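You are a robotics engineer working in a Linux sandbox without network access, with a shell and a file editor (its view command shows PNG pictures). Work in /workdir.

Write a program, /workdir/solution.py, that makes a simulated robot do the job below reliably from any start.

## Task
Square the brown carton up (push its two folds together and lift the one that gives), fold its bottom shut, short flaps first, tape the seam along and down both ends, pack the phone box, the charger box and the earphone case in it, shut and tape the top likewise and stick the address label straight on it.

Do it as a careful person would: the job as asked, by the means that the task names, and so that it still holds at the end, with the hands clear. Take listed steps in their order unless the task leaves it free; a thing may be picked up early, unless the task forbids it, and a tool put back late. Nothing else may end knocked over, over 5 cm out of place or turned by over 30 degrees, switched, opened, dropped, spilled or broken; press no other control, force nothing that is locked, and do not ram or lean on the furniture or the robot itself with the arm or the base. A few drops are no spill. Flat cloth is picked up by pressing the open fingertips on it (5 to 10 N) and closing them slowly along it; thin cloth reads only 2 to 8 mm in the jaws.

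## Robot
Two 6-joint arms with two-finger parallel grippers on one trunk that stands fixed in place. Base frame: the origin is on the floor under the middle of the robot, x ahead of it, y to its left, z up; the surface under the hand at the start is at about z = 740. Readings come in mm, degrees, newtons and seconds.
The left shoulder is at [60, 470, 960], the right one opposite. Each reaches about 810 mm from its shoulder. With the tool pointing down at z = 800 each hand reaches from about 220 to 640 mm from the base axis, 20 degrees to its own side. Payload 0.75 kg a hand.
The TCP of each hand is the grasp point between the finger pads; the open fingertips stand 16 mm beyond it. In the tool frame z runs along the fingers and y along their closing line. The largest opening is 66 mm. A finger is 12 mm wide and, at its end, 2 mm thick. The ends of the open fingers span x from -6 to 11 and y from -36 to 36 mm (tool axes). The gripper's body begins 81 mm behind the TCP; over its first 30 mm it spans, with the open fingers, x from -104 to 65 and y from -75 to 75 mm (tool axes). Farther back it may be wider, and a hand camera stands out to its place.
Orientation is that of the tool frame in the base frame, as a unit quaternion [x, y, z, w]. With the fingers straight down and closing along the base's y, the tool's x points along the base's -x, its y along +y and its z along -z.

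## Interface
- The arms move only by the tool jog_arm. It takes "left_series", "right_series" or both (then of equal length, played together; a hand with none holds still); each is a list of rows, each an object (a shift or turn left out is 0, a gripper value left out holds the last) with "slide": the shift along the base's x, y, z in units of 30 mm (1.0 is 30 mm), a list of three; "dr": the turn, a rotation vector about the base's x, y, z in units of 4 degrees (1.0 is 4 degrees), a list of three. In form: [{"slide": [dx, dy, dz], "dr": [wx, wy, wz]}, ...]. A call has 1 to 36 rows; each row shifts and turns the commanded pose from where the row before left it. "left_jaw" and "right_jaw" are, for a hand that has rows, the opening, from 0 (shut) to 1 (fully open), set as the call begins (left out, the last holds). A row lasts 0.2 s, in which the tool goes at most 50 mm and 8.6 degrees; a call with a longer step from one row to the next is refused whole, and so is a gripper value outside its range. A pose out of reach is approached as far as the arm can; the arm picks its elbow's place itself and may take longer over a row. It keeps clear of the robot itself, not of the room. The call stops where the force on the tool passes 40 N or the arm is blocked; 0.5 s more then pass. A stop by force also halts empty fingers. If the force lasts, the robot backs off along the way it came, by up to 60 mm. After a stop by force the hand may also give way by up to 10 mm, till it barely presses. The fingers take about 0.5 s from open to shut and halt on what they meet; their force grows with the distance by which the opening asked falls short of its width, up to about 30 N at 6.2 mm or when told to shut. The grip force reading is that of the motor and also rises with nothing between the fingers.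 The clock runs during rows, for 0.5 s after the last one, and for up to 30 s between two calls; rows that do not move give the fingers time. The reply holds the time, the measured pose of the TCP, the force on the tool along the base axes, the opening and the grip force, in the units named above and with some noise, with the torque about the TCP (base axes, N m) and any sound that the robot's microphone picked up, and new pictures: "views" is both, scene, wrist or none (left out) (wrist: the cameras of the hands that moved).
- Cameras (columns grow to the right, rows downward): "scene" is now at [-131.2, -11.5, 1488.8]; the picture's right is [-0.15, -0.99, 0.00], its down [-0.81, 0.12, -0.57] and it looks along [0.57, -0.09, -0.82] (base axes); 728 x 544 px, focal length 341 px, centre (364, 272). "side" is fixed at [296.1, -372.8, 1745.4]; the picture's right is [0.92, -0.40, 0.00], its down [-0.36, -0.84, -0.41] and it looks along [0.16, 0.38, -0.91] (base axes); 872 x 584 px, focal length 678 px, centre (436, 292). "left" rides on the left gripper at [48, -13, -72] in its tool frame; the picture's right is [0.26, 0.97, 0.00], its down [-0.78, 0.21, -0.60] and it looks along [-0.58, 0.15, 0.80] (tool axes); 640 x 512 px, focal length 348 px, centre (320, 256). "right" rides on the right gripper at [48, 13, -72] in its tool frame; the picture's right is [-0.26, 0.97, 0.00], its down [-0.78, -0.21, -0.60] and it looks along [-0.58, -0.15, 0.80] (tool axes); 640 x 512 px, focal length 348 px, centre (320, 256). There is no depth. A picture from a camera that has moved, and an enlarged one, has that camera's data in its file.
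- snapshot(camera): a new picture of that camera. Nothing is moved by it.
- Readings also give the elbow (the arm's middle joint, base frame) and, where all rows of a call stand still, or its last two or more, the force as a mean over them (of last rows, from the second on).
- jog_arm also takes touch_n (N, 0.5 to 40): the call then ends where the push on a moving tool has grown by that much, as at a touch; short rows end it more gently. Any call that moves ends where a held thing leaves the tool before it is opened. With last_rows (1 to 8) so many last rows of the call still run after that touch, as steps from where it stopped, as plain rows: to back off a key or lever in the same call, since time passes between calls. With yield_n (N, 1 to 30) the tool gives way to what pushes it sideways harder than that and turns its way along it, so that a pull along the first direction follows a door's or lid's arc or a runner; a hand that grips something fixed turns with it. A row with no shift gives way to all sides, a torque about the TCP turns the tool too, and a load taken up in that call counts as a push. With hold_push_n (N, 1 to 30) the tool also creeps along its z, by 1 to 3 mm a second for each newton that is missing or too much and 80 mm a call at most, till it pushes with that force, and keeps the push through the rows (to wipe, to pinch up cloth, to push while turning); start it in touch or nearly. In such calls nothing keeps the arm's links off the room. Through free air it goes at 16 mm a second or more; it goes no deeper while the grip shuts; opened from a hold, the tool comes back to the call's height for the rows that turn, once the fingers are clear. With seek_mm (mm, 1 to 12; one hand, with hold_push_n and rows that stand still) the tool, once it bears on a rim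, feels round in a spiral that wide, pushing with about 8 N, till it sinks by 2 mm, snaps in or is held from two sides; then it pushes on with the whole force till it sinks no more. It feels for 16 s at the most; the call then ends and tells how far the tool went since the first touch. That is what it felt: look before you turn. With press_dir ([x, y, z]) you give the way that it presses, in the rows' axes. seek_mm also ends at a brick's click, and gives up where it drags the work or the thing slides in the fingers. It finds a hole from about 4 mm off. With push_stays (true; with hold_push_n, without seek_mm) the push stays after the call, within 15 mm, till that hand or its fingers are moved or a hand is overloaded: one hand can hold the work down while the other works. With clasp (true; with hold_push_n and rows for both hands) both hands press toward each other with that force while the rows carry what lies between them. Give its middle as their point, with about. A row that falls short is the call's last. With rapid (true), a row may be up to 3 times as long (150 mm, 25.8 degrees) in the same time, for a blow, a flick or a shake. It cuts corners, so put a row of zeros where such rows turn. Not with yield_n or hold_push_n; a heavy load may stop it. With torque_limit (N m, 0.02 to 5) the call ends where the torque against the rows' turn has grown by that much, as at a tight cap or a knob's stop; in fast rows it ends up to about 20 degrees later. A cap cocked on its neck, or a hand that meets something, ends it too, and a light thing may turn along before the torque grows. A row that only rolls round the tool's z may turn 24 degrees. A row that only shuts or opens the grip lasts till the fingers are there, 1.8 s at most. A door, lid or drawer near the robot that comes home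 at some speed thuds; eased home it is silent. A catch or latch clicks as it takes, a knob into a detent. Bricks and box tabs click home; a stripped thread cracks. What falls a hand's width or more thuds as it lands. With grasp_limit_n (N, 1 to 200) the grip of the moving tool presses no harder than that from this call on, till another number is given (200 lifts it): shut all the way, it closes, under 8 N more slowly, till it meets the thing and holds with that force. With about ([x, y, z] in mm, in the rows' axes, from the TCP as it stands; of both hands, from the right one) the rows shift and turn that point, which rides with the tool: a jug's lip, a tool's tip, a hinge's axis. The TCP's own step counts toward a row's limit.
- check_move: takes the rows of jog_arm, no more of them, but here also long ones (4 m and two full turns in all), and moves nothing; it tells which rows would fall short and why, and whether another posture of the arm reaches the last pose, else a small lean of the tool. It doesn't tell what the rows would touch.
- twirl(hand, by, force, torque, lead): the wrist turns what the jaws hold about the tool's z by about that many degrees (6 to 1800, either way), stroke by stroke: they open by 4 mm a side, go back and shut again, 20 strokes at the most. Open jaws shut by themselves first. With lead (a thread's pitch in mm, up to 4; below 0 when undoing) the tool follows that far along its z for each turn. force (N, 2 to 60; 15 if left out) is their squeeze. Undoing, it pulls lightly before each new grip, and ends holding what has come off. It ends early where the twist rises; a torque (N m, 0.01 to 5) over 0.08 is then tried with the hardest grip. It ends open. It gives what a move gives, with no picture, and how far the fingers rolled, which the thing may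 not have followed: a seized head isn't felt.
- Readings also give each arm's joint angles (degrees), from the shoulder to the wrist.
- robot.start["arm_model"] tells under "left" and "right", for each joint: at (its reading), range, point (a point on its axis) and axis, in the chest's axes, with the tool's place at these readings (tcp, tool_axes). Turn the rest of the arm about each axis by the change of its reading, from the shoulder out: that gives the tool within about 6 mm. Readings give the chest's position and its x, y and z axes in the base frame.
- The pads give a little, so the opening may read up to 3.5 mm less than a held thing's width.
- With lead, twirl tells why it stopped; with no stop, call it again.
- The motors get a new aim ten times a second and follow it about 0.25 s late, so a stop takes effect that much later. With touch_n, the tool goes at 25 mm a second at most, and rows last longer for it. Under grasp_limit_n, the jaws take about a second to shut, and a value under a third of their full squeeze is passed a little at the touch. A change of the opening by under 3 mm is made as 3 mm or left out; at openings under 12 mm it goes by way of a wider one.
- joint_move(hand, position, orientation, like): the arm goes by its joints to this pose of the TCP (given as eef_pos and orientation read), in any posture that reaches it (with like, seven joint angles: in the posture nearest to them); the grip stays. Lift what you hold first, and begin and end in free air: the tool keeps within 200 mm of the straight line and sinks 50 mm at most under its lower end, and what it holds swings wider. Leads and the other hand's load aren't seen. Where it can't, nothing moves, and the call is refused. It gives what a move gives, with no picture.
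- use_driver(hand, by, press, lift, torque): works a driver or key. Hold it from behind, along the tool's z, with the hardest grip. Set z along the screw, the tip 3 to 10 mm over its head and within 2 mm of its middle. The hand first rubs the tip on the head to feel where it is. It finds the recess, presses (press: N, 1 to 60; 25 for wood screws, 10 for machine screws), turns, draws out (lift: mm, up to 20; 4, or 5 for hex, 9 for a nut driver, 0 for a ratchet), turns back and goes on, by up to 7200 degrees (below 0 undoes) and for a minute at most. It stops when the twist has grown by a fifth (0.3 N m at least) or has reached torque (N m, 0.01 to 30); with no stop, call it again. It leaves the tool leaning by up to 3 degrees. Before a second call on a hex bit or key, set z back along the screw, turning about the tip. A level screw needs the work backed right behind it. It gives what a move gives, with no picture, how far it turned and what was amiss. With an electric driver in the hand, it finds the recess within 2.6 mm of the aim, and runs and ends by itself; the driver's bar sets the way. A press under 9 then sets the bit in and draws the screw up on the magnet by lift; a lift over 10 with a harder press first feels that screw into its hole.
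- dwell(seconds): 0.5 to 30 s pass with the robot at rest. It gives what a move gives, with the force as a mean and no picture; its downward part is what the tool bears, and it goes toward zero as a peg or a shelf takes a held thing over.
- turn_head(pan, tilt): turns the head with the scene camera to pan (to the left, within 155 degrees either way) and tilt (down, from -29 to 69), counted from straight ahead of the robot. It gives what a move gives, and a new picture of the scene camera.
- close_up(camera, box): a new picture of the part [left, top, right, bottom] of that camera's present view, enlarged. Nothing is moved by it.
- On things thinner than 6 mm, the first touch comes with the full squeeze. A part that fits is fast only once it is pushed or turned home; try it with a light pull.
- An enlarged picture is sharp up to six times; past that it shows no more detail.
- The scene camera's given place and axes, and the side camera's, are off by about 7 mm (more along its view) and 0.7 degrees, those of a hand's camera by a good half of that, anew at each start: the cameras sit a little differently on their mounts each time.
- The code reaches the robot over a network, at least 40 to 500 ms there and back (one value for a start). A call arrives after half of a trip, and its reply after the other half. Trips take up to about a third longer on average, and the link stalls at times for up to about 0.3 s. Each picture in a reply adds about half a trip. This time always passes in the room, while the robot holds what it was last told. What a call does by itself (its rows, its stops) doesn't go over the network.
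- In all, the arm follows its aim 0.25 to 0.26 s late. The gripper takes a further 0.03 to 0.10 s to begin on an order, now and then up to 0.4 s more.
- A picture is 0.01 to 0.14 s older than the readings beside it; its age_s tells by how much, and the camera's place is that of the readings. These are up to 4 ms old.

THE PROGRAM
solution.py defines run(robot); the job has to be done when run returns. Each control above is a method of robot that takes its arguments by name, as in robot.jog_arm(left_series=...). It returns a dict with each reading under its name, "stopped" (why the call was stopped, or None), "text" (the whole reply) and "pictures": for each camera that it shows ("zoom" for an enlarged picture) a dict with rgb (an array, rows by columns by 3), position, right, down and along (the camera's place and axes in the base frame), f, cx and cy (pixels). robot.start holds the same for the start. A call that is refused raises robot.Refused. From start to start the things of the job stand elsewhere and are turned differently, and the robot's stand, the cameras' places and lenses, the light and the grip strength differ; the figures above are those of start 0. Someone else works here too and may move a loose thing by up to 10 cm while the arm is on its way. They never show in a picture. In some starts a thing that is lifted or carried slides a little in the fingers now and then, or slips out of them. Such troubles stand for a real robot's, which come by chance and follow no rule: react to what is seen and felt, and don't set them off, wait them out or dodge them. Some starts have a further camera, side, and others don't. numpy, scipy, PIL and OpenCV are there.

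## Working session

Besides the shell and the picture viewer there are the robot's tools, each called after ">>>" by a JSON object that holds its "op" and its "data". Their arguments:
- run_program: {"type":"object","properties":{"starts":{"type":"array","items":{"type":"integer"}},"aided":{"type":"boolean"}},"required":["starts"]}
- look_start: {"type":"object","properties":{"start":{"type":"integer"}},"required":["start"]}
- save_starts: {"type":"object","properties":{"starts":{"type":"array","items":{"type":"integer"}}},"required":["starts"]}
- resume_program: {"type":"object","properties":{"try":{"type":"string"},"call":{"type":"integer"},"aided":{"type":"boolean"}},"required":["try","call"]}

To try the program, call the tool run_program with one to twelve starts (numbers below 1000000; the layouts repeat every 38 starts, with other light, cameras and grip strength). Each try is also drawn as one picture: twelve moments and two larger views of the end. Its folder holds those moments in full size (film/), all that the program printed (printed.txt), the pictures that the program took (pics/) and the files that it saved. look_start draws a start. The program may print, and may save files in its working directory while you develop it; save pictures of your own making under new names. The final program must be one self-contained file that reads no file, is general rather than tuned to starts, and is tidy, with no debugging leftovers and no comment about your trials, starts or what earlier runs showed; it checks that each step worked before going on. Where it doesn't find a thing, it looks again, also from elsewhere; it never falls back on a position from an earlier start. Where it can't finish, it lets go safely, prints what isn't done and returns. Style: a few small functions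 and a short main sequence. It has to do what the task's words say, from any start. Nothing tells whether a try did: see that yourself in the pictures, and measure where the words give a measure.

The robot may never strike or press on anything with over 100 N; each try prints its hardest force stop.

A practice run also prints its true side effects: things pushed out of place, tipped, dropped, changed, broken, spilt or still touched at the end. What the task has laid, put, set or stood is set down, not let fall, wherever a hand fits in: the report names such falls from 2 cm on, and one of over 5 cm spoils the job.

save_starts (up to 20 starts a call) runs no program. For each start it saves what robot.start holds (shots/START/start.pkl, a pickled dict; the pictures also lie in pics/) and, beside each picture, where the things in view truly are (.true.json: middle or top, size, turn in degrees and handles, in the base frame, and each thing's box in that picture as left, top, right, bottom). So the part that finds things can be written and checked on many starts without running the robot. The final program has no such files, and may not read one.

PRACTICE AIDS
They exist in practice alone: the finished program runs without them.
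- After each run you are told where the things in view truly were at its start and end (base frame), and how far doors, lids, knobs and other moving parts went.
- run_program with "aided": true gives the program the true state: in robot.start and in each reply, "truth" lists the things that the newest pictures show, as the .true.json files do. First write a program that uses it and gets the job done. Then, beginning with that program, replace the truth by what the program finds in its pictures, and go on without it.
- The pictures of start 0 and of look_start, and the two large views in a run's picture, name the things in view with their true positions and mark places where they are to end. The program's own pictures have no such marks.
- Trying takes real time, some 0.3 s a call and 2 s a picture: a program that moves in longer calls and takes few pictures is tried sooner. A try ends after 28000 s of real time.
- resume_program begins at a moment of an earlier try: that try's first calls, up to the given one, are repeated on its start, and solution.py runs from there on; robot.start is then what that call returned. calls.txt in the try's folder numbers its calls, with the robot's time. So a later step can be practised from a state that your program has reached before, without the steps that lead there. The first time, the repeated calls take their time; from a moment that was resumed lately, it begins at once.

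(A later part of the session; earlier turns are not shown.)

```bash
cd /workdir && cat src/flaps.py src/flip.py
```

```text
# ---------------------------------------------------------------- flaps

SPREAD = -30    # how the long flaps stand while the carton is packed


def hinge_of(box, side):
    """The middle of the hinge of the flap on one side (degrees from the seam), and the way that its wall faces."""
    square, skewed = turn(Z, side) @ box.along, turn(Z, side + box.skew) @ box.along
    if side % 180:
        return box.top + skewed * (SHORT + CARD) / 2, square
    return box.top + square * (LONG + CARD) / 2 - 4 * Z, skewed


def with_flaps(box, angle, *sides):
    return box._replace(flaps=tuple(angle if 90 * i in sides else flap for i, flap in enumerate(box.flaps)))


def moved_to(box, spot, part=1.0):
    """The carton this part of the way to a spot, and to having its seam run as it should."""
    return box._replace(top=box.top + at_height(spot - box.top, 0) * part,
                        along=turn(Z, wrap(yaw_of(SEAM) - yaw_of(box.along)) * part) @ box.along)


def pinching(box, side, angle, radius, shift, R):
    """A hand round a flap that is folded in by angle; it is shifted along the hinge, and lies as R at the upright flap."""
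    hinge, outward = hinge_of(box, side)
    tilt = turn(cross(outward, Z), angle)
    return Pose(hinge + shift + tilt @ Z * radius, tilt @ R)


def on_flap(box, side, angle, radius, R, gap=0.0, moment=0.0):
    """Fingertips on the outside of a flap that is folded in by angle, bearing on it with this moment."""
    hinge, outward = hinge_of(box, side)
    normal = Z * sin(angle) + outward * cos(angle)
    clear = CARD / 2 + 6 * abs(R[:, 0] @ normal) + gap
    return Pose(hinge + (Z * cos(angle) - outward * sin(angle)) * radius + normal * clear, R, -normal * moment / radius)


def flap_grip(rig, box, side, angle, radius=44):
    """A hand round the flap on one side, as {arm: pose}."""
    arm, way, shift, lean = (rig.left, 0, 72, 38) if side % 180 else (rig.right, 90 + box.skew, -33, 25)
    toward = turn(Z, way) @ box.along
    return {arm: pinching(box, side, angle, radius, toward * shift, leaning(toward, lean, x=toward))}


def bend_flap(rig, box, goal, side, bend):
    """Pinches a flap, draws the carton to its goal, bends the flap in and lets it spring back.

    A fresh crease is so stiff that a push would only skew or shift the carton.
    """
    start = box.flaps[side // 90]
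    (arm, above), = flap_grip(rig, box, side, start, 115).items()
    rig.swing({arm: above}, jaws={arm: 60})
    rig.reach(flap_grip(rig, box, side, start), speed=15)
    rig.grip(arm, 0)
    rig.move(in_step([flap_grip(rig, goal, side, angle) for angle in np.linspace(start, bend, 5)]), speed=12, rest=3); flaps(rig,'bent',arm.width)
    rig.move(flap_grip(rig, goal, side, bend / 2), speed=15)
    rig.grip(arm, 30)
    rig.move(in_step([flap_grip(rig, goal, side, bend / 2, 100), flap_grip(rig, goal, side, 15, 125)]))


def break_creases(rig, spot, *sides):
    """Bends these flaps in till they stay a little that way, and brings the carton to its spot."""
    for side in sides:
        for _ in range(3):
            box, bend = rig.scene.box, 50 if side % 180 else 58
            if box.flaps[side // 90] > 13:
                break
            bend_flap(rig, box, moved_to(box, spot), side, bend)
            find_box(rig, with_flaps(moved_to(box, spot), bend / 2, side), side)
        else:
            raise Trouble('a flap does not bend')


def on_short_flap(box, arm, angle, radius, twist=0.0, **bearing):
    R = leaning(box.along * arm.side, ramp(angle, 60, 19 + 5 * arm.side, 135, 14, 160, 4), x=turn(Z, twist) @ box.along)
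    return on_flap(box._replace(skew=0), 90 - 90 * arm.side, angle, radius, R, **bearing)


def push_short_flaps(rig, box, depths):
    """Folds both short flaps in at once with open fingers, then creases them to these angles, so that they stay down."""
    def hands(angle, radius, **bearing):
        return {arm: on_short_flap(box, arm, min(angle, depth), radius, **bearing) for arm, depth in zip(rig.arms, depths)}

    def creasing(angle, **bearing):
        return hands(angle, 32, twist=-28, **bearing)       # twisted, the hands fit between the long flaps

    rig.swing({arm: arm.raised(pose, 45) for arm, pose in hands(0, 55, gap=15).items()}, jaws={rig.left: 66, rig.right: 66})
    rig.reach(hands(0, 55, gap=15))
    rig.move(in_step([hands(angle, 55, moment=3.2 * (angle - 15)) for angle in (15, 40, 65, 90)]), speed=12, rest=2); flaps(rig,'level')
    rig.move(in_step([hands(65, 55), hands(40, 55, gap=6)]), speed=15)
    rig.reach(creasing(40, gap=6), jaws={rig.left: 0, rig.right: 0}, rest=2)
    angles = (65, 90, 115, 135, max(depths))
    rig.move(in_step([creasing(angle, moment=min(3.2 * (angle - 40), 200)) for angle in angles]), speed=12); flaps(rig,'deep')
    rig.wait(25)
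    rig.move(in_step([creasing(135), creasing(110), creasing(70), creasing(45, gap=30)]), speed=15)


def fold_short_flaps(rig, spot, rests, depths):
    """A crease springs back to six tenths of its deepest bend; the short flaps must rest low, or the long ones jam on them."""
    def lacking():
        return np.subtract(rests, rig.scene.box.flaps[::2])

    for _ in range(4):
        if lacking().max() < 0:
            break
        break_creases(rig, spot, *SHORT_SIDES)
        push_short_flaps(rig, rig.scene.box, depths)
        find_box(rig, with_flaps(rig.scene.box._replace(skew=0), 92, *SHORT_SIDES), *SHORT_SIDES)
        depths = depths + np.clip(lacking() / 0.6 + 4, -10, 10)
    if lacking().max() > 4:
        raise Trouble('the short flaps do not stay down')


def on_long_flap(box, arm, angle, gap=0.0, moment=0.0):
    """Shut fingers on the long flap of this hand."""
    toward = unit(cross(box.along, Z) + box.along) * arm.side
    radius = ramp(angle, 30, 52, 54, 63, 70, 63, 90, 54)
    return on_flap(box, 180 + 90 * arm.side, angle, radius, leaning(toward, 55, x=toward), gap, moment)


def push_long_flaps(rig, *arms):
    """Folds in the long flaps of these hands against the spring of their creases, and leaves the hands pressing on them."""
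    box = rig.scene.box
    rests = {arm: box.flaps[2 + arm.side] for arm in arms}

    def hands(angle, gap=0.0):
        return {arm: on_long_flap(box, arm, angle, gap, np.clip(10 * (angle - rest), 0, 320)) for arm, rest in rests.items()}

    start = min(rests.values())
    rig.swing(hands(start - 25, 35), jaws={arm: 0 for arm in arms})
    rig.reach(hands(start - 15, 10)); flaps(rig,'before')
    rig.move(in_step([hands(angle) for angle in np.linspace(start, 90, 10)[1:]]), speed=12); flaps(rig,90)
    rig.move({arm: arm.target._replace(force=-11 * Z) for arm in arms}, rest=2); flaps(rig,'pressed')
    if max(abs(arm.lag()[2]) for arm in arms) > 14:
        raise Trouble('a long flap does not go down under the fingers')
    rig.wait(10)


def across_seam(box):
    """The left hand's open fingers on both long flaps."""
    return Pose(box.top + box.along * 58 + 6 * Z, leaning(box.along, 45, x=box.along))


def press_on(rig, pose, opening):
    """Takes the left hand off where it is, and holds the flaps down with it at this pose."""
    left = rig.left
    rig.move({left: [shifted(left.target, ZERO), shifted(left.target, 30 * Z)]}, speed=15)
    rig.swing({left: shifted(pose, 75 * Z)}, jaws={left: opening})
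    rig.reach({left: shifted(pose, 60 * Z)})
    rig.move({left: [shifted(pose, ZERO, -4 * Z), shifted(pose, ZERO, -14 * Z)]}, speed=10)


def hold_shut(rig):
    """Lets the left hand take both long flaps over, which frees the right one."""
    (left, right), box = rig.arms, find_box(rig, rig.scene.box._replace(flaps=SHUT), *LONG_SIDES)
    if left.busy:
        rig.move({left: [on_long_flap(box, left, angle, gap) for angle, gap in ((70, 0), (50, 5), (55, 25))]}, speed=15)
    press_on(rig, across_seam(box), 66); flaps(rig,'across')
    if right.busy:
        rig.move({right: [on_long_flap(box, right, 90), on_long_flap(box, right, 70, 70)]})
    if min(find_box(rig, box._replace(flaps=SHUT), *LONG_SIDES).flaps[1::2]) < 76:
        raise Trouble('the long flaps do not shut')


def fold_bottom(rig):
    spot = work_spot(rig.scene)
    fold_short_flaps(rig, spot, (91, 91), (160, 160))
    break_creases(rig, spot, 270, 90)
    push_long_flaps(rig, *rig.arms)


def on_end_wall(box, height, force=0.0):
    """The right hand's shut fingers across the end wall's edge, where their tips hold the short flap down."""
    near = cross(Z, box.along)
    toward = unit(0.4 * near - box.along)
    return Pose(hinge_of(box, 180)[0] + box.along * 26 + near * 22 + Z * (height - 4), leaning(toward, 52, x=toward), -force * Z)


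def fold_top(rig):
    """The long flaps go in one by one: the goods leave the right short flap too high for them unless it is held down."""
    left, right = rig.arms
    fold_short_flaps(rig, work_spot(rig.scene), (91, 58), (160, 130))
    box = rig.scene.box
    rig.swing({right: on_end_wall(box, 70)}, jaws={right: 0})
    rig.reach({right: on_end_wall(box, 30)})
    rig.move({right: [on_end_wall(box, 0, 3), on_end_wall(box, 0, 12)]}, speed=10); flaps(rig,'held')
    break_creases(rig, box.top, 270)
    push_long_flaps(rig, left)
    rig.move({right: [on_end_wall(box, 0), on_end_wall(box, 90)]})
    find_box(rig, with_flaps(rig.scene.box, 90, 270), *SIDES)
    push_long_flaps(rig, right)


def round_long_flap(box, arm, angle, radius=44, flip=1):
    """A hand round the middle of its long flap; flipped, the right one reaches it while the carton stands crosswise."""
    toward = box.along * arm.side
    return pinching(box, 180 + 90 * arm.side, angle, radius, toward * 25, leaning(toward, 25, x=box.along * flip))


def draw_to(rig, arm, box, spot, flip=1):
    """Pinches a long flap and draws the carton by it to a spot, with its seam running as it should."""
    angle = box.flaps[2 + arm.side]
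    rig.swing({arm: round_long_flap(box, arm, angle, 115, flip)}, jaws={arm: 60})
    rig.reach({arm: round_long_flap(box, arm, angle, 44, flip)}, speed=15)
    rig.grip(arm, 0)
    path = [round_long_flap(moved_to(box, spot, part), arm, angle, 44, flip) for part in np.linspace(0.1, 1, 10)]
    rig.reach({arm: path}, speed=12); flaps(rig,'drawn')


def shift_carton(rig, spot):
    """Draws the open carton to a spot with the right hand alone."""
    box, right = rig.scene.box, rig.right
    flip = -1 if box.along @ SEAM < cos(35) else 1
    draw_to(rig, right, box, spot, flip)
    rig.grip(right, 30)
    rig.move({right: round_long_flap(moved_to(box, spot), right, box.flaps[1], 125, flip)})
    find_box(rig, moved_to(box, spot))


def spread_long_flaps(rig):
    """Draws the open carton to where it is packed and bends both long flaps out, to make room for a hand."""
    def hands(angle, radius=44):
        return {arm: round_long_flap(goal, arm, angle, radius) for arm in rig.arms}

    spot = packing_spot(rig.scene)
    for _ in range(5):
        box, goal = rig.scene.box, moved_to(rig.scene.box, spot)
        if max(box.flaps[1::2]) < -15 and norm(box.top - goal.top) < 20 and box.along @ SEAM > cos(8):
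            return
        if box.along @ SEAM < cos(35):
            shift_carton(rig, spot)
            continue
        draw_to(rig, rig.right, box, spot)
        draw_to(rig, rig.left, goal, spot)
        rig.move({arm: [round_long_flap(goal, arm, angle) for angle in np.linspace(box.flaps[2 + arm.side], -62, 6)]
                  for arm in rig.arms}, speed=12, rest=10); flaps(rig,'bent')
        rig.move(hands(SPREAD), speed=15)
        rig.move(hands(SPREAD), jaws={arm: 30 for arm in rig.arms}, rest=3)
        rig.move(in_step([hands(SPREAD, 100), hands(-15, 135)]))
        find_box(rig, with_flaps(goal, SPREAD, *LONG_SIDES), *LONG_SIDES)
    raise Trouble('the long flaps do not stay spread')
# ---------------------------------------------------------------- turning over

FORK = 44.0     # the opening with which a hand takes an upright edge of the carton


def corner_of(box):
    """From the carton's middle to its upright edge on the left."""
    return box.along * (LONG / 2 + CARD) + cross(box.along, Z) * (SHORT / 2 + CARD)


def turn_over(rig):
    """Takes the carton by two opposite upright edges, rolls it over their diagonal and sets it down again."""
    def hands(box, height, part, force=0.0, out=0.0):
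        corner, bisector = corner_of(box), unit(box.along + cross(box.along, Z))
        R, pitch = turn(corner, -180 * part), ramp(part, 0, 28, 1, -35)
        return {arm: Pose(at_height(box.top, height) + R @ (corner - bisector * (FORK / 2 - out)) * arm.side,
                          R @ frame(-unit(corner) * arm.side * cos(pitch) - Z * sin(pitch), x=Z),
                          -R @ unit(corner) * arm.side * force)
                for arm in rig.arms}

    box, goal = rig.scene.box, moved_to(rig.scene.box, work_spot(rig.scene))
    start, high, end = box.top[2] - 58, TABLE + 225, TABLE + 60
    rig.swing(hands(box, start + 40, 0, out=60), jaws={arm: FORK for arm in rig.arms})
    rig.reach(hands(box, start, 0, out=15)); rig.show('near')
    rig.move(in_step([hands(box, start, 0), hands(box, start, 0, 7)]), speed=6, rest=2); fsee(rig,'clasp')
    roll = [hands(goal, high, part, 7) for part in np.linspace(0, 1, 13)]
    rig.move(in_step([hands(box, start + 24, 0, 7), *roll, hands(goal, end + 20, 1, 7)]), speed=12); fsee(rig,'low')
    rig.move(hands(goal, end - 4, 1, 7), speed=6); fsee(rig,'down')
    rig.move(in_step([hands(goal, end, 1), hands(goal, end + 5, 1, out=45), hands(goal, end + 120, 1, out=70)]), speed=12); fsee(rig,'free')
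    rig.scene.note_box(Box(at_height(goal.top, TABLE + CARD / 2 + WALL), turn(corner_of(goal), 180) @ goal.along))
    find_box(rig, rig.scene.box, reach=40, swing=16)
```

```bash
cd /workdir && cat src/tape.py
```

```text
# ---------------------------------------------------------------- taping

GUN_WEIGHT, ROLLER, LEG = 5.0, 12.0, 52.0
GUN_GRIP, GUN_TAIL, GUN_LEAN = GUN_HANDLE + 48 * X, GUN_HANDLE - 24 * X, 41
GUN_BALLS = [(vec(-8, 8, 0), 32), (GUN_HUB, 60)]
END_WALL = LONG / 2 + CARD + ROLLER
TAPE_MARK = 0.14        # by how much the colour of tape differs from the card's at least


def raised_gun(gun, angle):
    """The gun with its handle raised by angle and swung round, and its roller drawn in along the table."""
    R = turn(Z, 0.3 * angle) @ gun.R @ turn(Y, angle)
    return Pose(gun.p + (0.3 * Y - 1.6 * gun.R[:, 0]) * angle + Z * (8 * sin(angle) + GUN_HEIGHT * (cos(angle) - 1)), R)


def on_handle(gun, lean, flip=1, roll=0):
    """The fingertips round the gun's handle, with the hand tipped back by lean."""
    R = gun.R @ turn(X, roll) @ frame(X * sin(lean) - Z * cos(lean), y=-Y * flip)
    return Pose(gun.p + gun.R @ (GUN_GRIP - 3 * Z) + R @ FINGERTIPS.p, R)


def levelled(gun):
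    """The gun laid flat and the right side up about the place where it is gripped."""
    R = turn(Z, yaw_of(gun.R[:, 0]))
    return Pose(gun.p + (gun.R - R) @ GUN_GRIP, R)


def backed_off(pose, distance):
    return shifted(pose, -distance * pose.R[:, 2])


def first_clear(rig, paths, others=()):
    """The first of some paths that the right hand can come in to and follow, clear of the wall and others, if any."""
    def clear(poses):
        return (all(hand.reaches(pose) and hand.clearance(pose, [rig.scene.wall, *others], 60) > 5 for pose in poses)
                and np.abs(np.diff([hand.posture(pose) for pose in poses], axis=0)).max() < 90)

    hand = rig.right
    return next((path for path in paths if clear([backed_off(path[0], 75), backed_off(path[0], 40), *path])), None)


def gun_lift(rig, gun):
    """The fingertips' path from round the handle of the lying gun till it stands steeply, if the arm has one.

    Held out flat, the gun would droop in the jaws; this way it turns in them only till the hand's angle suits the stroke.
    """
    paths = ([on_handle(raised_gun(gun, angle), min(lean + angle, GUN_LEAN), roll=roll) for angle in range(0, 71, 10)]
             for roll, lean in product((0, 4), (30, 26, 22, 34)))
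    return first_clear(rig, paths)


def grip_gun(rig, pose, widest=27):
    """Shuts the right hand on the gun that lies on the table; tells whether it has it."""
    hand = rig.right
    rig.swing({hand: shifted(backed_off(pose, 75), 15 * Y)}, jaws={hand: 60})
    rig.reach({hand: backed_off(pose, 40)})
    rig.reach({hand: pose}, speed=15)
    rig.grip(hand, 0); rig.show('gripped',hand)
    if 15 < hand.width < widest:
        rig.scene.gun = None
        return True
    let_go_of_gun(rig, rig.scene.gun)
    return False


def let_go_of_gun(rig, gun):
    hand, rig.scene.gun = rig.right, gun
    hand.release()
    rig.grip(hand, 60)
    rig.move({hand: backed_off(hand.target, 75)})


def slide_gun(rig, goals):
    """Slides the lying gun along the table by its handle, to the first of some goals that it can; tells whether there was one."""
    def handle(gun):
        return shifted(levelled(gun), levelled(gun).R @ GUN_GRIP)

    for goal in goals:
        stops = [blend(handle(rig.scene.gun), handle(goal), part) for part in np.linspace(0, 1, 7)]
        stops = [Pose(p - R @ GUN_GRIP, R) for p, R, _ in stops]
        rooms = [[gap(block_round(stop), [other]) for stop in stops] for other in (rig.scene.carton, rig.scene.placard)]
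        paths = ([on_handle(stop, lean, flip) for stop in stops] for flip in (-1, 1) for lean in (10, 25, 40, -10, -25))
        unhindered = all(min(room) > min(0, room[0], room[-1]) - 12 for room in rooms)
        if path := unhindered and first_clear(rig, paths, [rig.scene.carton]):
            if grip_gun(rig, path[0]):
                rig.move({rig.right: path + [shifted(path[-1], ZERO, unit(path[-1].p - path[-2].p))]}, speed=10); hsee(rig,'slid')
                let_go_of_gun(rig, goal)
            return True
    return False


def roomier(gun, home):
    """Ways for a gun that has fallen awkwardly to lie nearer to its home and more as it did, the nearest first."""
    here, there = (pose.p + pose.R @ GUN_GRIP for pose in (gun, home))
    yaw, twist, rest = yaw_of(gun.R[:, 0]), wrap(yaw_of(home.R[:, 0]) - yaw_of(gun.R[:, 0])), GUN_RESTS[int(gun.R[2, 2] < 0)]
    return [lying_gun(GUN_GRIP, *(here + (there + 70 * Y - here) * part)[:2], yaw + twist * turned, *rest)
            for turned, part in product((1, 0.6, 0.3, 0), (1, 0.5))]


def handier(rig, gun):
    """The ways for the gun to lie from which the hand can well lift it, the nearest first."""
    def shifted_round(back, aside, twist):
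        return Pose(gun.p + vec(-back, aside, 0), turn(Z, twist) @ gun.R)

    for option in sorted(product((0, 40, 80, 120), (0, 20, 40, 60, 80), range(0, 50, 4)), key=vec(1, 1, 2).dot):
        if all(gun_lift(rig, shifted_round(*option + error)) for error in (ZERO, vec(-10, 0, -5), vec(0, -8, 2))):
            yield shifted_round(*option)


def take_gun(rig):
    """Picks the tape gun up; gives how it lay, and the path along which it was raised."""
    hand, scene = rig.right, rig.scene
    for _ in range(6):
        hub = scene.gun.p + scene.gun.R @ GUN_HUB
        ahead = turn(Z, 28) @ -hand.homeward(hub)
        rig.swing({hand: hand.raised(Pose(hub + 28 * ahead, leaning(-ahead, 28, x=ahead)), 160)}, jaws={hand: 66})
        if confirm(rig, hand, 'tape gun', at_height(hub, TABLE), scene.gun.R[:, 0]):
            gun, path = scene.gun, gun_lift(rig, scene.gun)
            scene.gun_home = scene.gun_home or gun
            if not path:
                slide_gun(rig, handier(rig, gun))
            elif grip_gun(rig, path[0]):
                rig.move({hand: path[:3]}, speed=10, grasp_limit_n=16)
                rig.move({hand: path[3:]}, speed=10, jaws={hand: 0}, grasp_limit_n=200)
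                hand.hold(shifted(raised_gun(gun, 70), -hand.lag()), GUN_WEIGHT, GUN_BALLS)
                return gun, path
        find(rig, 'tape gun')
    raise Trouble('the tape gun cannot be picked up')


def carrying(low, high):
    """The gun's path between standing on the table and hanging beside the carton, on which it stays too steep to droop."""
    sweep = (yaw_of(high.R[:, 2]) - yaw_of(low.R[:, 2])) % 360
    turned = high._replace(R=turn(Z, -sweep) @ high.R)
    return [Pose(at_height(low.p + (high.p - low.p) * part ** 1.5, ramp(part, 0, low.p[2], 0.1, low.p[2] + 35, 0.7, high.p[2])),
                 turn(Z, sweep * part) @ blend(low, turned, part).R) for part in np.linspace(0, 1, 11)]


def return_gun(rig, gun, path, high):
    hand = rig.right
    rig.move({hand: carrying(shifted(hand.holding_at(path[-1]), 5 * Z), high)[::-1]})
    hand.release()
    rig.move({hand: path[::-1]}, speed=10, rest=2)
    let_go_of_gun(rig, gun)


def hoisting(gun, flip, lean, drag):
    """The fingertips' path from round the tail of the lying gun till it stands on its roller, pivoting in the jaws."""
    def fingertips(angle):
        R = leaning(-along, lean * max(0, 1 - angle / 88), y=cross(Z, along) * flip)
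        edge = tail + along * (length - drag * min(1, angle / 32))
        return Pose(edge + turn(cross(Z, along), angle) @ (24 * Z - length * along) + R @ FINGERTIPS.p, R)

    along, tail, length = level(yaw_of(gun.R[:, 0])), at_height(gun.p + gun.R @ GUN_TAIL, TABLE), ROLLER - GUN_TAIL[0]
    return [fingertips(angle) for angle in range(0, 97, 8)]


def plan_hoist(rig, guns, flip):
    """The first of some ways to lie from which the gun can be hoisted, and the path; None if there is none."""
    others = [rig.scene.carton, *rig.scene.feeder, *rig.scene.goods.values()]
    for gun in guns:
        paths = (hoisting(gun, flip, lean, drag) for drag in range(0, 241, 40) for lean in (25, 10, 38, -5, -15, -24))
        if path := first_clear(rig, (path for path in paths if gap(Thing(path[-1].p, X, (140, 140)), others) > 0), others):
            return gun, path
    return None


def hoist_gun(rig, home):
    """Lets the gun hang from its tail, and lays it down again near its home, the right side up; tells whether there was a way."""
    hand, gun, handle = rig.right, rig.scene.gun, home.p + home.R @ GUN_HANDLE
    goals = [lying_gun(GUN_HANDLE, handle[0] - back, handle[1] + 30, yaw_of(home.R[:, 0]) + twist)
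             for back in (0, 60) for twist in (0, 20, 40)]
    plans = ((plan_hoist(rig, [gun], flip), plan_hoist(rig, goals, flip * round(gun.R[2, 2]))) for flip in (1, -1))
    for (_, up), (goal, down) in islice(filter(all, plans), 1):
        if grip_gun(rig, up[0]):
            hand.hold(hand.pose, GUN_WEIGHT, [(190 * Z, 60)])
            rig.move({hand: up + [shifted(up[-1], 25 * Z)]}, speed=12); hsee(rig,'up')
            rig.swing({hand: shifted(down[-1], 25 * Z)}); hsee(rig,'over')
            rig.move({hand: down[::-1]}, speed=12, rest=2); hsee(rig,'down')
            let_go_of_gun(rig, goal)
        return True
    return False


def way_into_the_open(scene):
    """The shift that takes the gun to the free table between the carton and the wall."""
    return vec(scene.edge + 190, min(scene.side + 240, -390), TABLE) - block_round(scene.gun).centre


def lay_gun_over(rig):
    """Slides the gun, which stands on edge, into the open and tips it onto a side; tells whether there was a way."""
    def tipped(pose, angle):
        pivot, R = at_height(gun.p + gun.R @ GUN_HUB, TABLE) + way * GUN_HEIGHT, turn(cross(Z, way), angle)
        return Pose(pivot + shift + R @ (pose.p - pivot), R @ pose.R)

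    scene, gun = rig.scene, rig.scene.gun
    tail = levelled(shifted(gun, -55 * gun.R[:, 0]))
    tail = shifted(tail, Z * max(0, TABLE + 25 - tail.p[2]))
    grips = [on_handle(tail, lean, flip) for lean in (10, 25, -5, 40, -20) for flip in (-1, 1)]
    for side, part, aside in product((-1, 1), (1, 0.5, 0), (40, 0, 80)):
        way = side * level(yaw_of(gun.R[:, 2]))
        shift = part * way_into_the_open(scene) - aside * way
        paths = ([grip, *(tipped(grip, angle) for angle in (0, 14, 28, 42)), backed_off(tipped(grip, 42), 75)] for grip in grips)
        if gap(block_round(tipped(gun, 90), -12), [scene.carton, scene.placard, scene.wall]) > 0:
            if path := first_clear(rig, paths, [scene.carton, scene.placard]):
                if grip_gun(rig, path[0], 42):
                    rig.move({rig.right: path[:-1]}, speed=10); hsee(rig,'tipped')
                    let_go_of_gun(rig, tipped(gun, 90))
                return True
    return False


def on_roller(gun, toward):
    """The ways for the fingertips to get round the gun's roller, clear of the blade, with the hand tipped about that way."""
    for lean, swing, flip in product((20, 35, 48, 8), (0, 25, -25, 50, -50, 80, -80), (1, -1)):
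        z = -Z * cos(lean) - turn(Z, swing) @ toward * sin(lean)
        R = frame(z, y=flip * cross(gun.R[:, 2], z))
        if 15 < yaw_of(R[:, 1] @ gun.R) % 180 < 88:
            yield Pose(at_height(gun.p + 8 * z, max(gun.p[2] + 8 * z[2], TABLE + 10)), R)


def tow_gun(rig):
    """Tows a gun whose handle can't be got at into the open by its roller; tells whether there was a way."""
    scene, gun, shift = rig.scene, rig.scene.gun, way_into_the_open(rig.scene)
    paths = ([*(shifted(grip, shift * part * s) for s in (0, 0.5, 1)), backed_off(shifted(grip, shift * part), 75)]
             for part in (1, 0.5) for grip in on_roller(gun, rig.right.homeward(gun.p)))
    path = norm(shift) > 30 and first_clear(rig, paths, [scene.carton, scene.placard])
    if path and grip_gun(rig, path[0]):
        rig.move({rig.right: path[:-1]}, speed=10); hsee(rig,'towed')
        let_go_of_gun(rig, shifted(gun, path[-2].p - path[0].p))
    return bool(path)


def bring_gun_home(rig):
    """Sees to it that the gun, if it was taken, lies as it did."""
    def shift_by_handle():
        if not lies_flat(gun):
            return lay_gun_over(rig)
        return turned < 60 and slide_gun(rig, [home]) or hoist_gun(rig, home) or slide_gun(rig, roomier(gun, home))

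    for _ in range(10):
        home = rig.scene.gun_home
        if not home:
            return
        gun = find_fallen_gun(rig)
        turned = norm(turn_between(gun.R, home.R))
        if norm(gun.p + gun.R @ GUN_HUB - home.p - home.R @ GUN_HUB) < 20 and turned < 10:
            rig.scene.gun_home = None
        elif not (shift_by_handle() or tow_gun(rig)):
            break
    raise Trouble('the tape gun cannot be laid back')


def slipped(gun, values):
    """The held gun's pose after it has turned about the place where it is gripped, and slid."""
    R = gun.R @ rotation(values[:3])
    return Pose(gun.p + gun.R @ (GUN_GRIP + values[3:]) - R @ GUN_GRIP, R)


def match_gun(views, gun):
    """How far the gun has turned and slid from this pose; its roll, which shows best, is matched first."""
    def model(values, eye):
        return gun_at(slipped(gun, values), eye)

    def with_roll_in_place(droop):
        values = np.r_[droop * Y, ZERO]
        scores = agreement(views, model, values, 4, slides @ gun.R.T)
        return Match(values + np.r_[ZERO, slides[scores.argmax()]], scores.max())

    slides = np.array(list(product(steps(16, 4), steps(12, 4), steps(12, 4))))
    guesses = sorted(map(with_roll_in_place, range(-18, 25, 3)), key=lambda guess: -guess.score)
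    return best_of(refine(views, model, guess.values, vec(2, 5, 2, 6, 4, 4)) for guess in guesses[:4])


def sight_gun(rig):
    """Looks how the gun sits in the hand: it droops as it is lifted, and may slide."""
    hand = rig.right
    for _ in range(3):
        views = [look_at(rig, rig.head, hand.pose.p + hand.pose.R @ GUN_HUB, 200), look(rig, rig.left.camera)]
        match = match_gun(views, hand.pose)
        if match.score > SURE['held gun']:
            hand.hold(slipped(hand.pose, match.values), GUN_WEIGHT, GUN_BALLS)
            return
    raise Trouble('the tape gun has slipped in the hand')


def beside_seam(box):
    """The left hand's shut fingers on the far long flap, clear of the gun."""
    far = cross(box.along, Z)
    toward = unit(far + 0.7 * box.along)
    return Pose(box.top + far * 52 + box.along * 20 + 6 * Z, leaning(toward, 45, x=toward))


class Stroke:
    """The roller's run over a carton: up one end wall, along the seam and down the other."""

    def __init__(self, rig, box, press):
        self.rig, self.press, self.aside, self.stop = rig, press, 0.0, None
        self.axes = np.c_[box.along, cross(Z, box.along), Z]
        self.origin = box.top + Z * CARD / 2

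    def pose(self, along, up, tilt, ahead=0.0, down=0.0):
        """The roller this far along the seam and above the shut flaps, the handle tilted forward, pressing."""
        R = self.axes @ frame(Y, x=-Z * cos(tilt) - X * sin(tilt))
        return Pose(self.origin + self.axes @ vec(along, self.aside, up), R, self.axes @ vec(ahead, 0, -down))

    def place(self):
        """Where the roller is: along the seam, across it and above the flaps."""
        return (self.rig.right.pose.p - self.origin) @ self.axes

    def go(self, *stops):
        """Moves through some stops; tells what was heard."""
        self.rig.heard.clear()
        self.stop = stops[-1]
        self.rig.move({self.rig.right: [self.pose(*stop) for stop in stops]}, speed=10); gsee(self.rig,np.round(stops[-1]),self.rig.scene.box)
        return self.rig.heard

    def roll(self, along):
        """Rolls on along the top; the roller runs where it points, so it is steered back to the seam."""
        self.aside = float(np.clip(self.aside - 0.7 * self.place()[1], -18, 18))
        self.go((along, ROLLER, ramp(along, -95, -25, -50, 0, 20, 15, 100, 42), 1, self.press))

    def lay(self, *places):
        for along in places:
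            self.origin = self.origin + Z * 0.8 * (self.place()[2] - ROLLER)
            self.roll(along)

    def climb(self):
        """Lays the first leg, rolls over the edge and lays half of the seam."""
        press = 0.85 * self.press
        self.go((-150, 15, -24), (-END_WALL - 27, -LEG, -40), (-END_WALL - 15, -LEG, -46))
        self.rig.settle(self.rig.right)
        self.go((-END_WALL, -LEG, -46), (-END_WALL, -LEG, -46, press))
        self.origin = self.origin + self.axes[:, 0] * (self.place()[0] + END_WALL)
        self.go((-END_WALL, -25, -44, press), (-END_WALL, -8, -35, press))
        wall = self.place()[0]
        for up in range(-2, 26, 3):
            self.go((-END_WALL, up, -35, ramp(up, -2, press, 4, 5)))
            if self.place()[0] > wall + 9:
                break
        first = max(-95, self.place()[0] + 3)
        self.lay(first, *(along for along in (-70, -45, -15) if along > first + 6))

    def finish(self):
        """Rolls on till the roller drops over the far edge, lays the second leg and cuts the tape."""
        press = 0.85 * self.press
        self.lay(15, 45, 72, 95)
        for along in range(101, 170, 6):
            self.roll(along)
            if self.place()[2] < ROLLER - 7:
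                break
        self.aside = 0.0
        self.go((END_WALL + 5, -4, 48, 0, 1), (END_WALL + 3, -18, 53))
        self.go((END_WALL, -18, 53, -press, 1))
        wall = self.place()[0]
        self.go((wall, -LEG, 53, -press))
        for tilt in range(46, 28, -4):
            if 'snap' in self.go((wall, -LEG, tilt, -press)):
                break

    def leave(self):
        """Takes the roller off the carton and up."""
        if self.stop:
            (along, _, up), tilt = self.place(), self.stop[2]
            out = math.copysign(1, along)
            if up < 0:
                self.go((along + 10 * out, up, tilt), (along + 26 * out, up, 32 * out), (along + 24 * out, 0, 30 * out))
            self.go((along, 42, 0.45 * tilt))


def tape_seam(rig, press):
    """Tapes the seam that the left hand holds shut, and lays the gun back."""
    (left, right), box = rig.arms, rig.scene.box
    stroke = Stroke(rig, box, press)
    gun, path = take_gun(rig)
    beside = stroke.pose(-150, 36, -12)
    try:
        rig.move({right: carrying(right.target, beside)})
        sight_gun(rig)
        stroke.climb()
        press_on(rig, beside_seam(box), 0)
        stroke.finish()
    finally:
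        if right.load:
            stroke.leave()
            rig.move({left: shifted(left.target, 80 * Z)})
            rig.retire(left)
            return_gun(rig, gun, path, beside)


def tape_marks(view, points, across):
    """By how much the colour just beside each of the points differs from that of the card farther out, on both sides."""
    rows = np.array([[point + across * aside for aside in (-13, 13, -36, 36)] for point in points])
    shades = cv2.GaussianBlur(np.log(view.rgb + np.float32(12)), (0, 0), 2)
    shades = cv2.remap(shades, np.float32(view.pixels(rows)), None, cv2.INTER_LINEAR)
    return np.linalg.norm(shades[:, :2] - shades[:, 2:], axis=-1).min(1) * view.shows(rows).all(1)


def is_taped(rig):
    """Looks whether tape lies along the shut seam and down both ends; glare may hide it from one side."""
    def seam_marks(view):
        """Gaps are widened, since each view places them a little differently."""
        return cv2.erode(tape_marks(view, box.top + np.outer(seam, box.along), across), np.ones((5, 1))).ravel()

    box = find_box(rig, rig.scene.box._replace(flaps=SHUT, taped=True))
    seam, across = steps(104, 4), cross(Z, box.along)
    on_seam, on_ends = seam_marks(look_at(rig, rig.head, box.top, 150)), np.zeros((2, 3))
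    for arm, on_end in zip(rig.arms, on_ends):
        end = box.top + box.along * arm.side * (LONG / 2 + CARD)
        for swing, height in ((0, 110), (25, 170)):
            if min(on_end) < TAPE_MARK:
                out = turn(Z, swing) @ unit(box.along * arm.side + arm.homeward(end))
                rig.swing({arm: arm.camera.aiming(end + out * 170 + height * Z, end - 25 * Z)}, jaws={arm: 66})
                view = look(rig, arm.camera)
                on_seam = np.maximum(on_seam, seam_marks(view) * (seam * arm.side > -40))
                on_end[:] = np.maximum(on_end, tape_marks(view, [end - Z * depth for depth in (14, 23, 32)], across))
        rig.retire(arm)
    pr('   tape',on_seam.min()*100,on_ends*100)
    return min(on_seam.min(), on_ends.min()) > TAPE_MARK


def seal(rig, fold):
    """Shuts the upper flaps, which fold gets ready, and tapes them."""
    def shut_by():
        return min(rig.scene.box.flaps[1::2])

    presses = [12, 11, 9]
    while shut_by() < 76 or not is_taped(rig):
        if not presses:
            raise Trouble('the tape does not stick')
        if rig.scene.box.taped:
            find_box(rig, rig.scene.box._replace(taped=False), *SIDES)
        if shut_by() < 45:
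            fold(rig)
        elif shut_by() < 76:
            push_long_flaps(rig, *rig.arms)
        hold_shut(rig)
        tape_seam(rig, presses.pop())
        bring_gun_home(rig)
```

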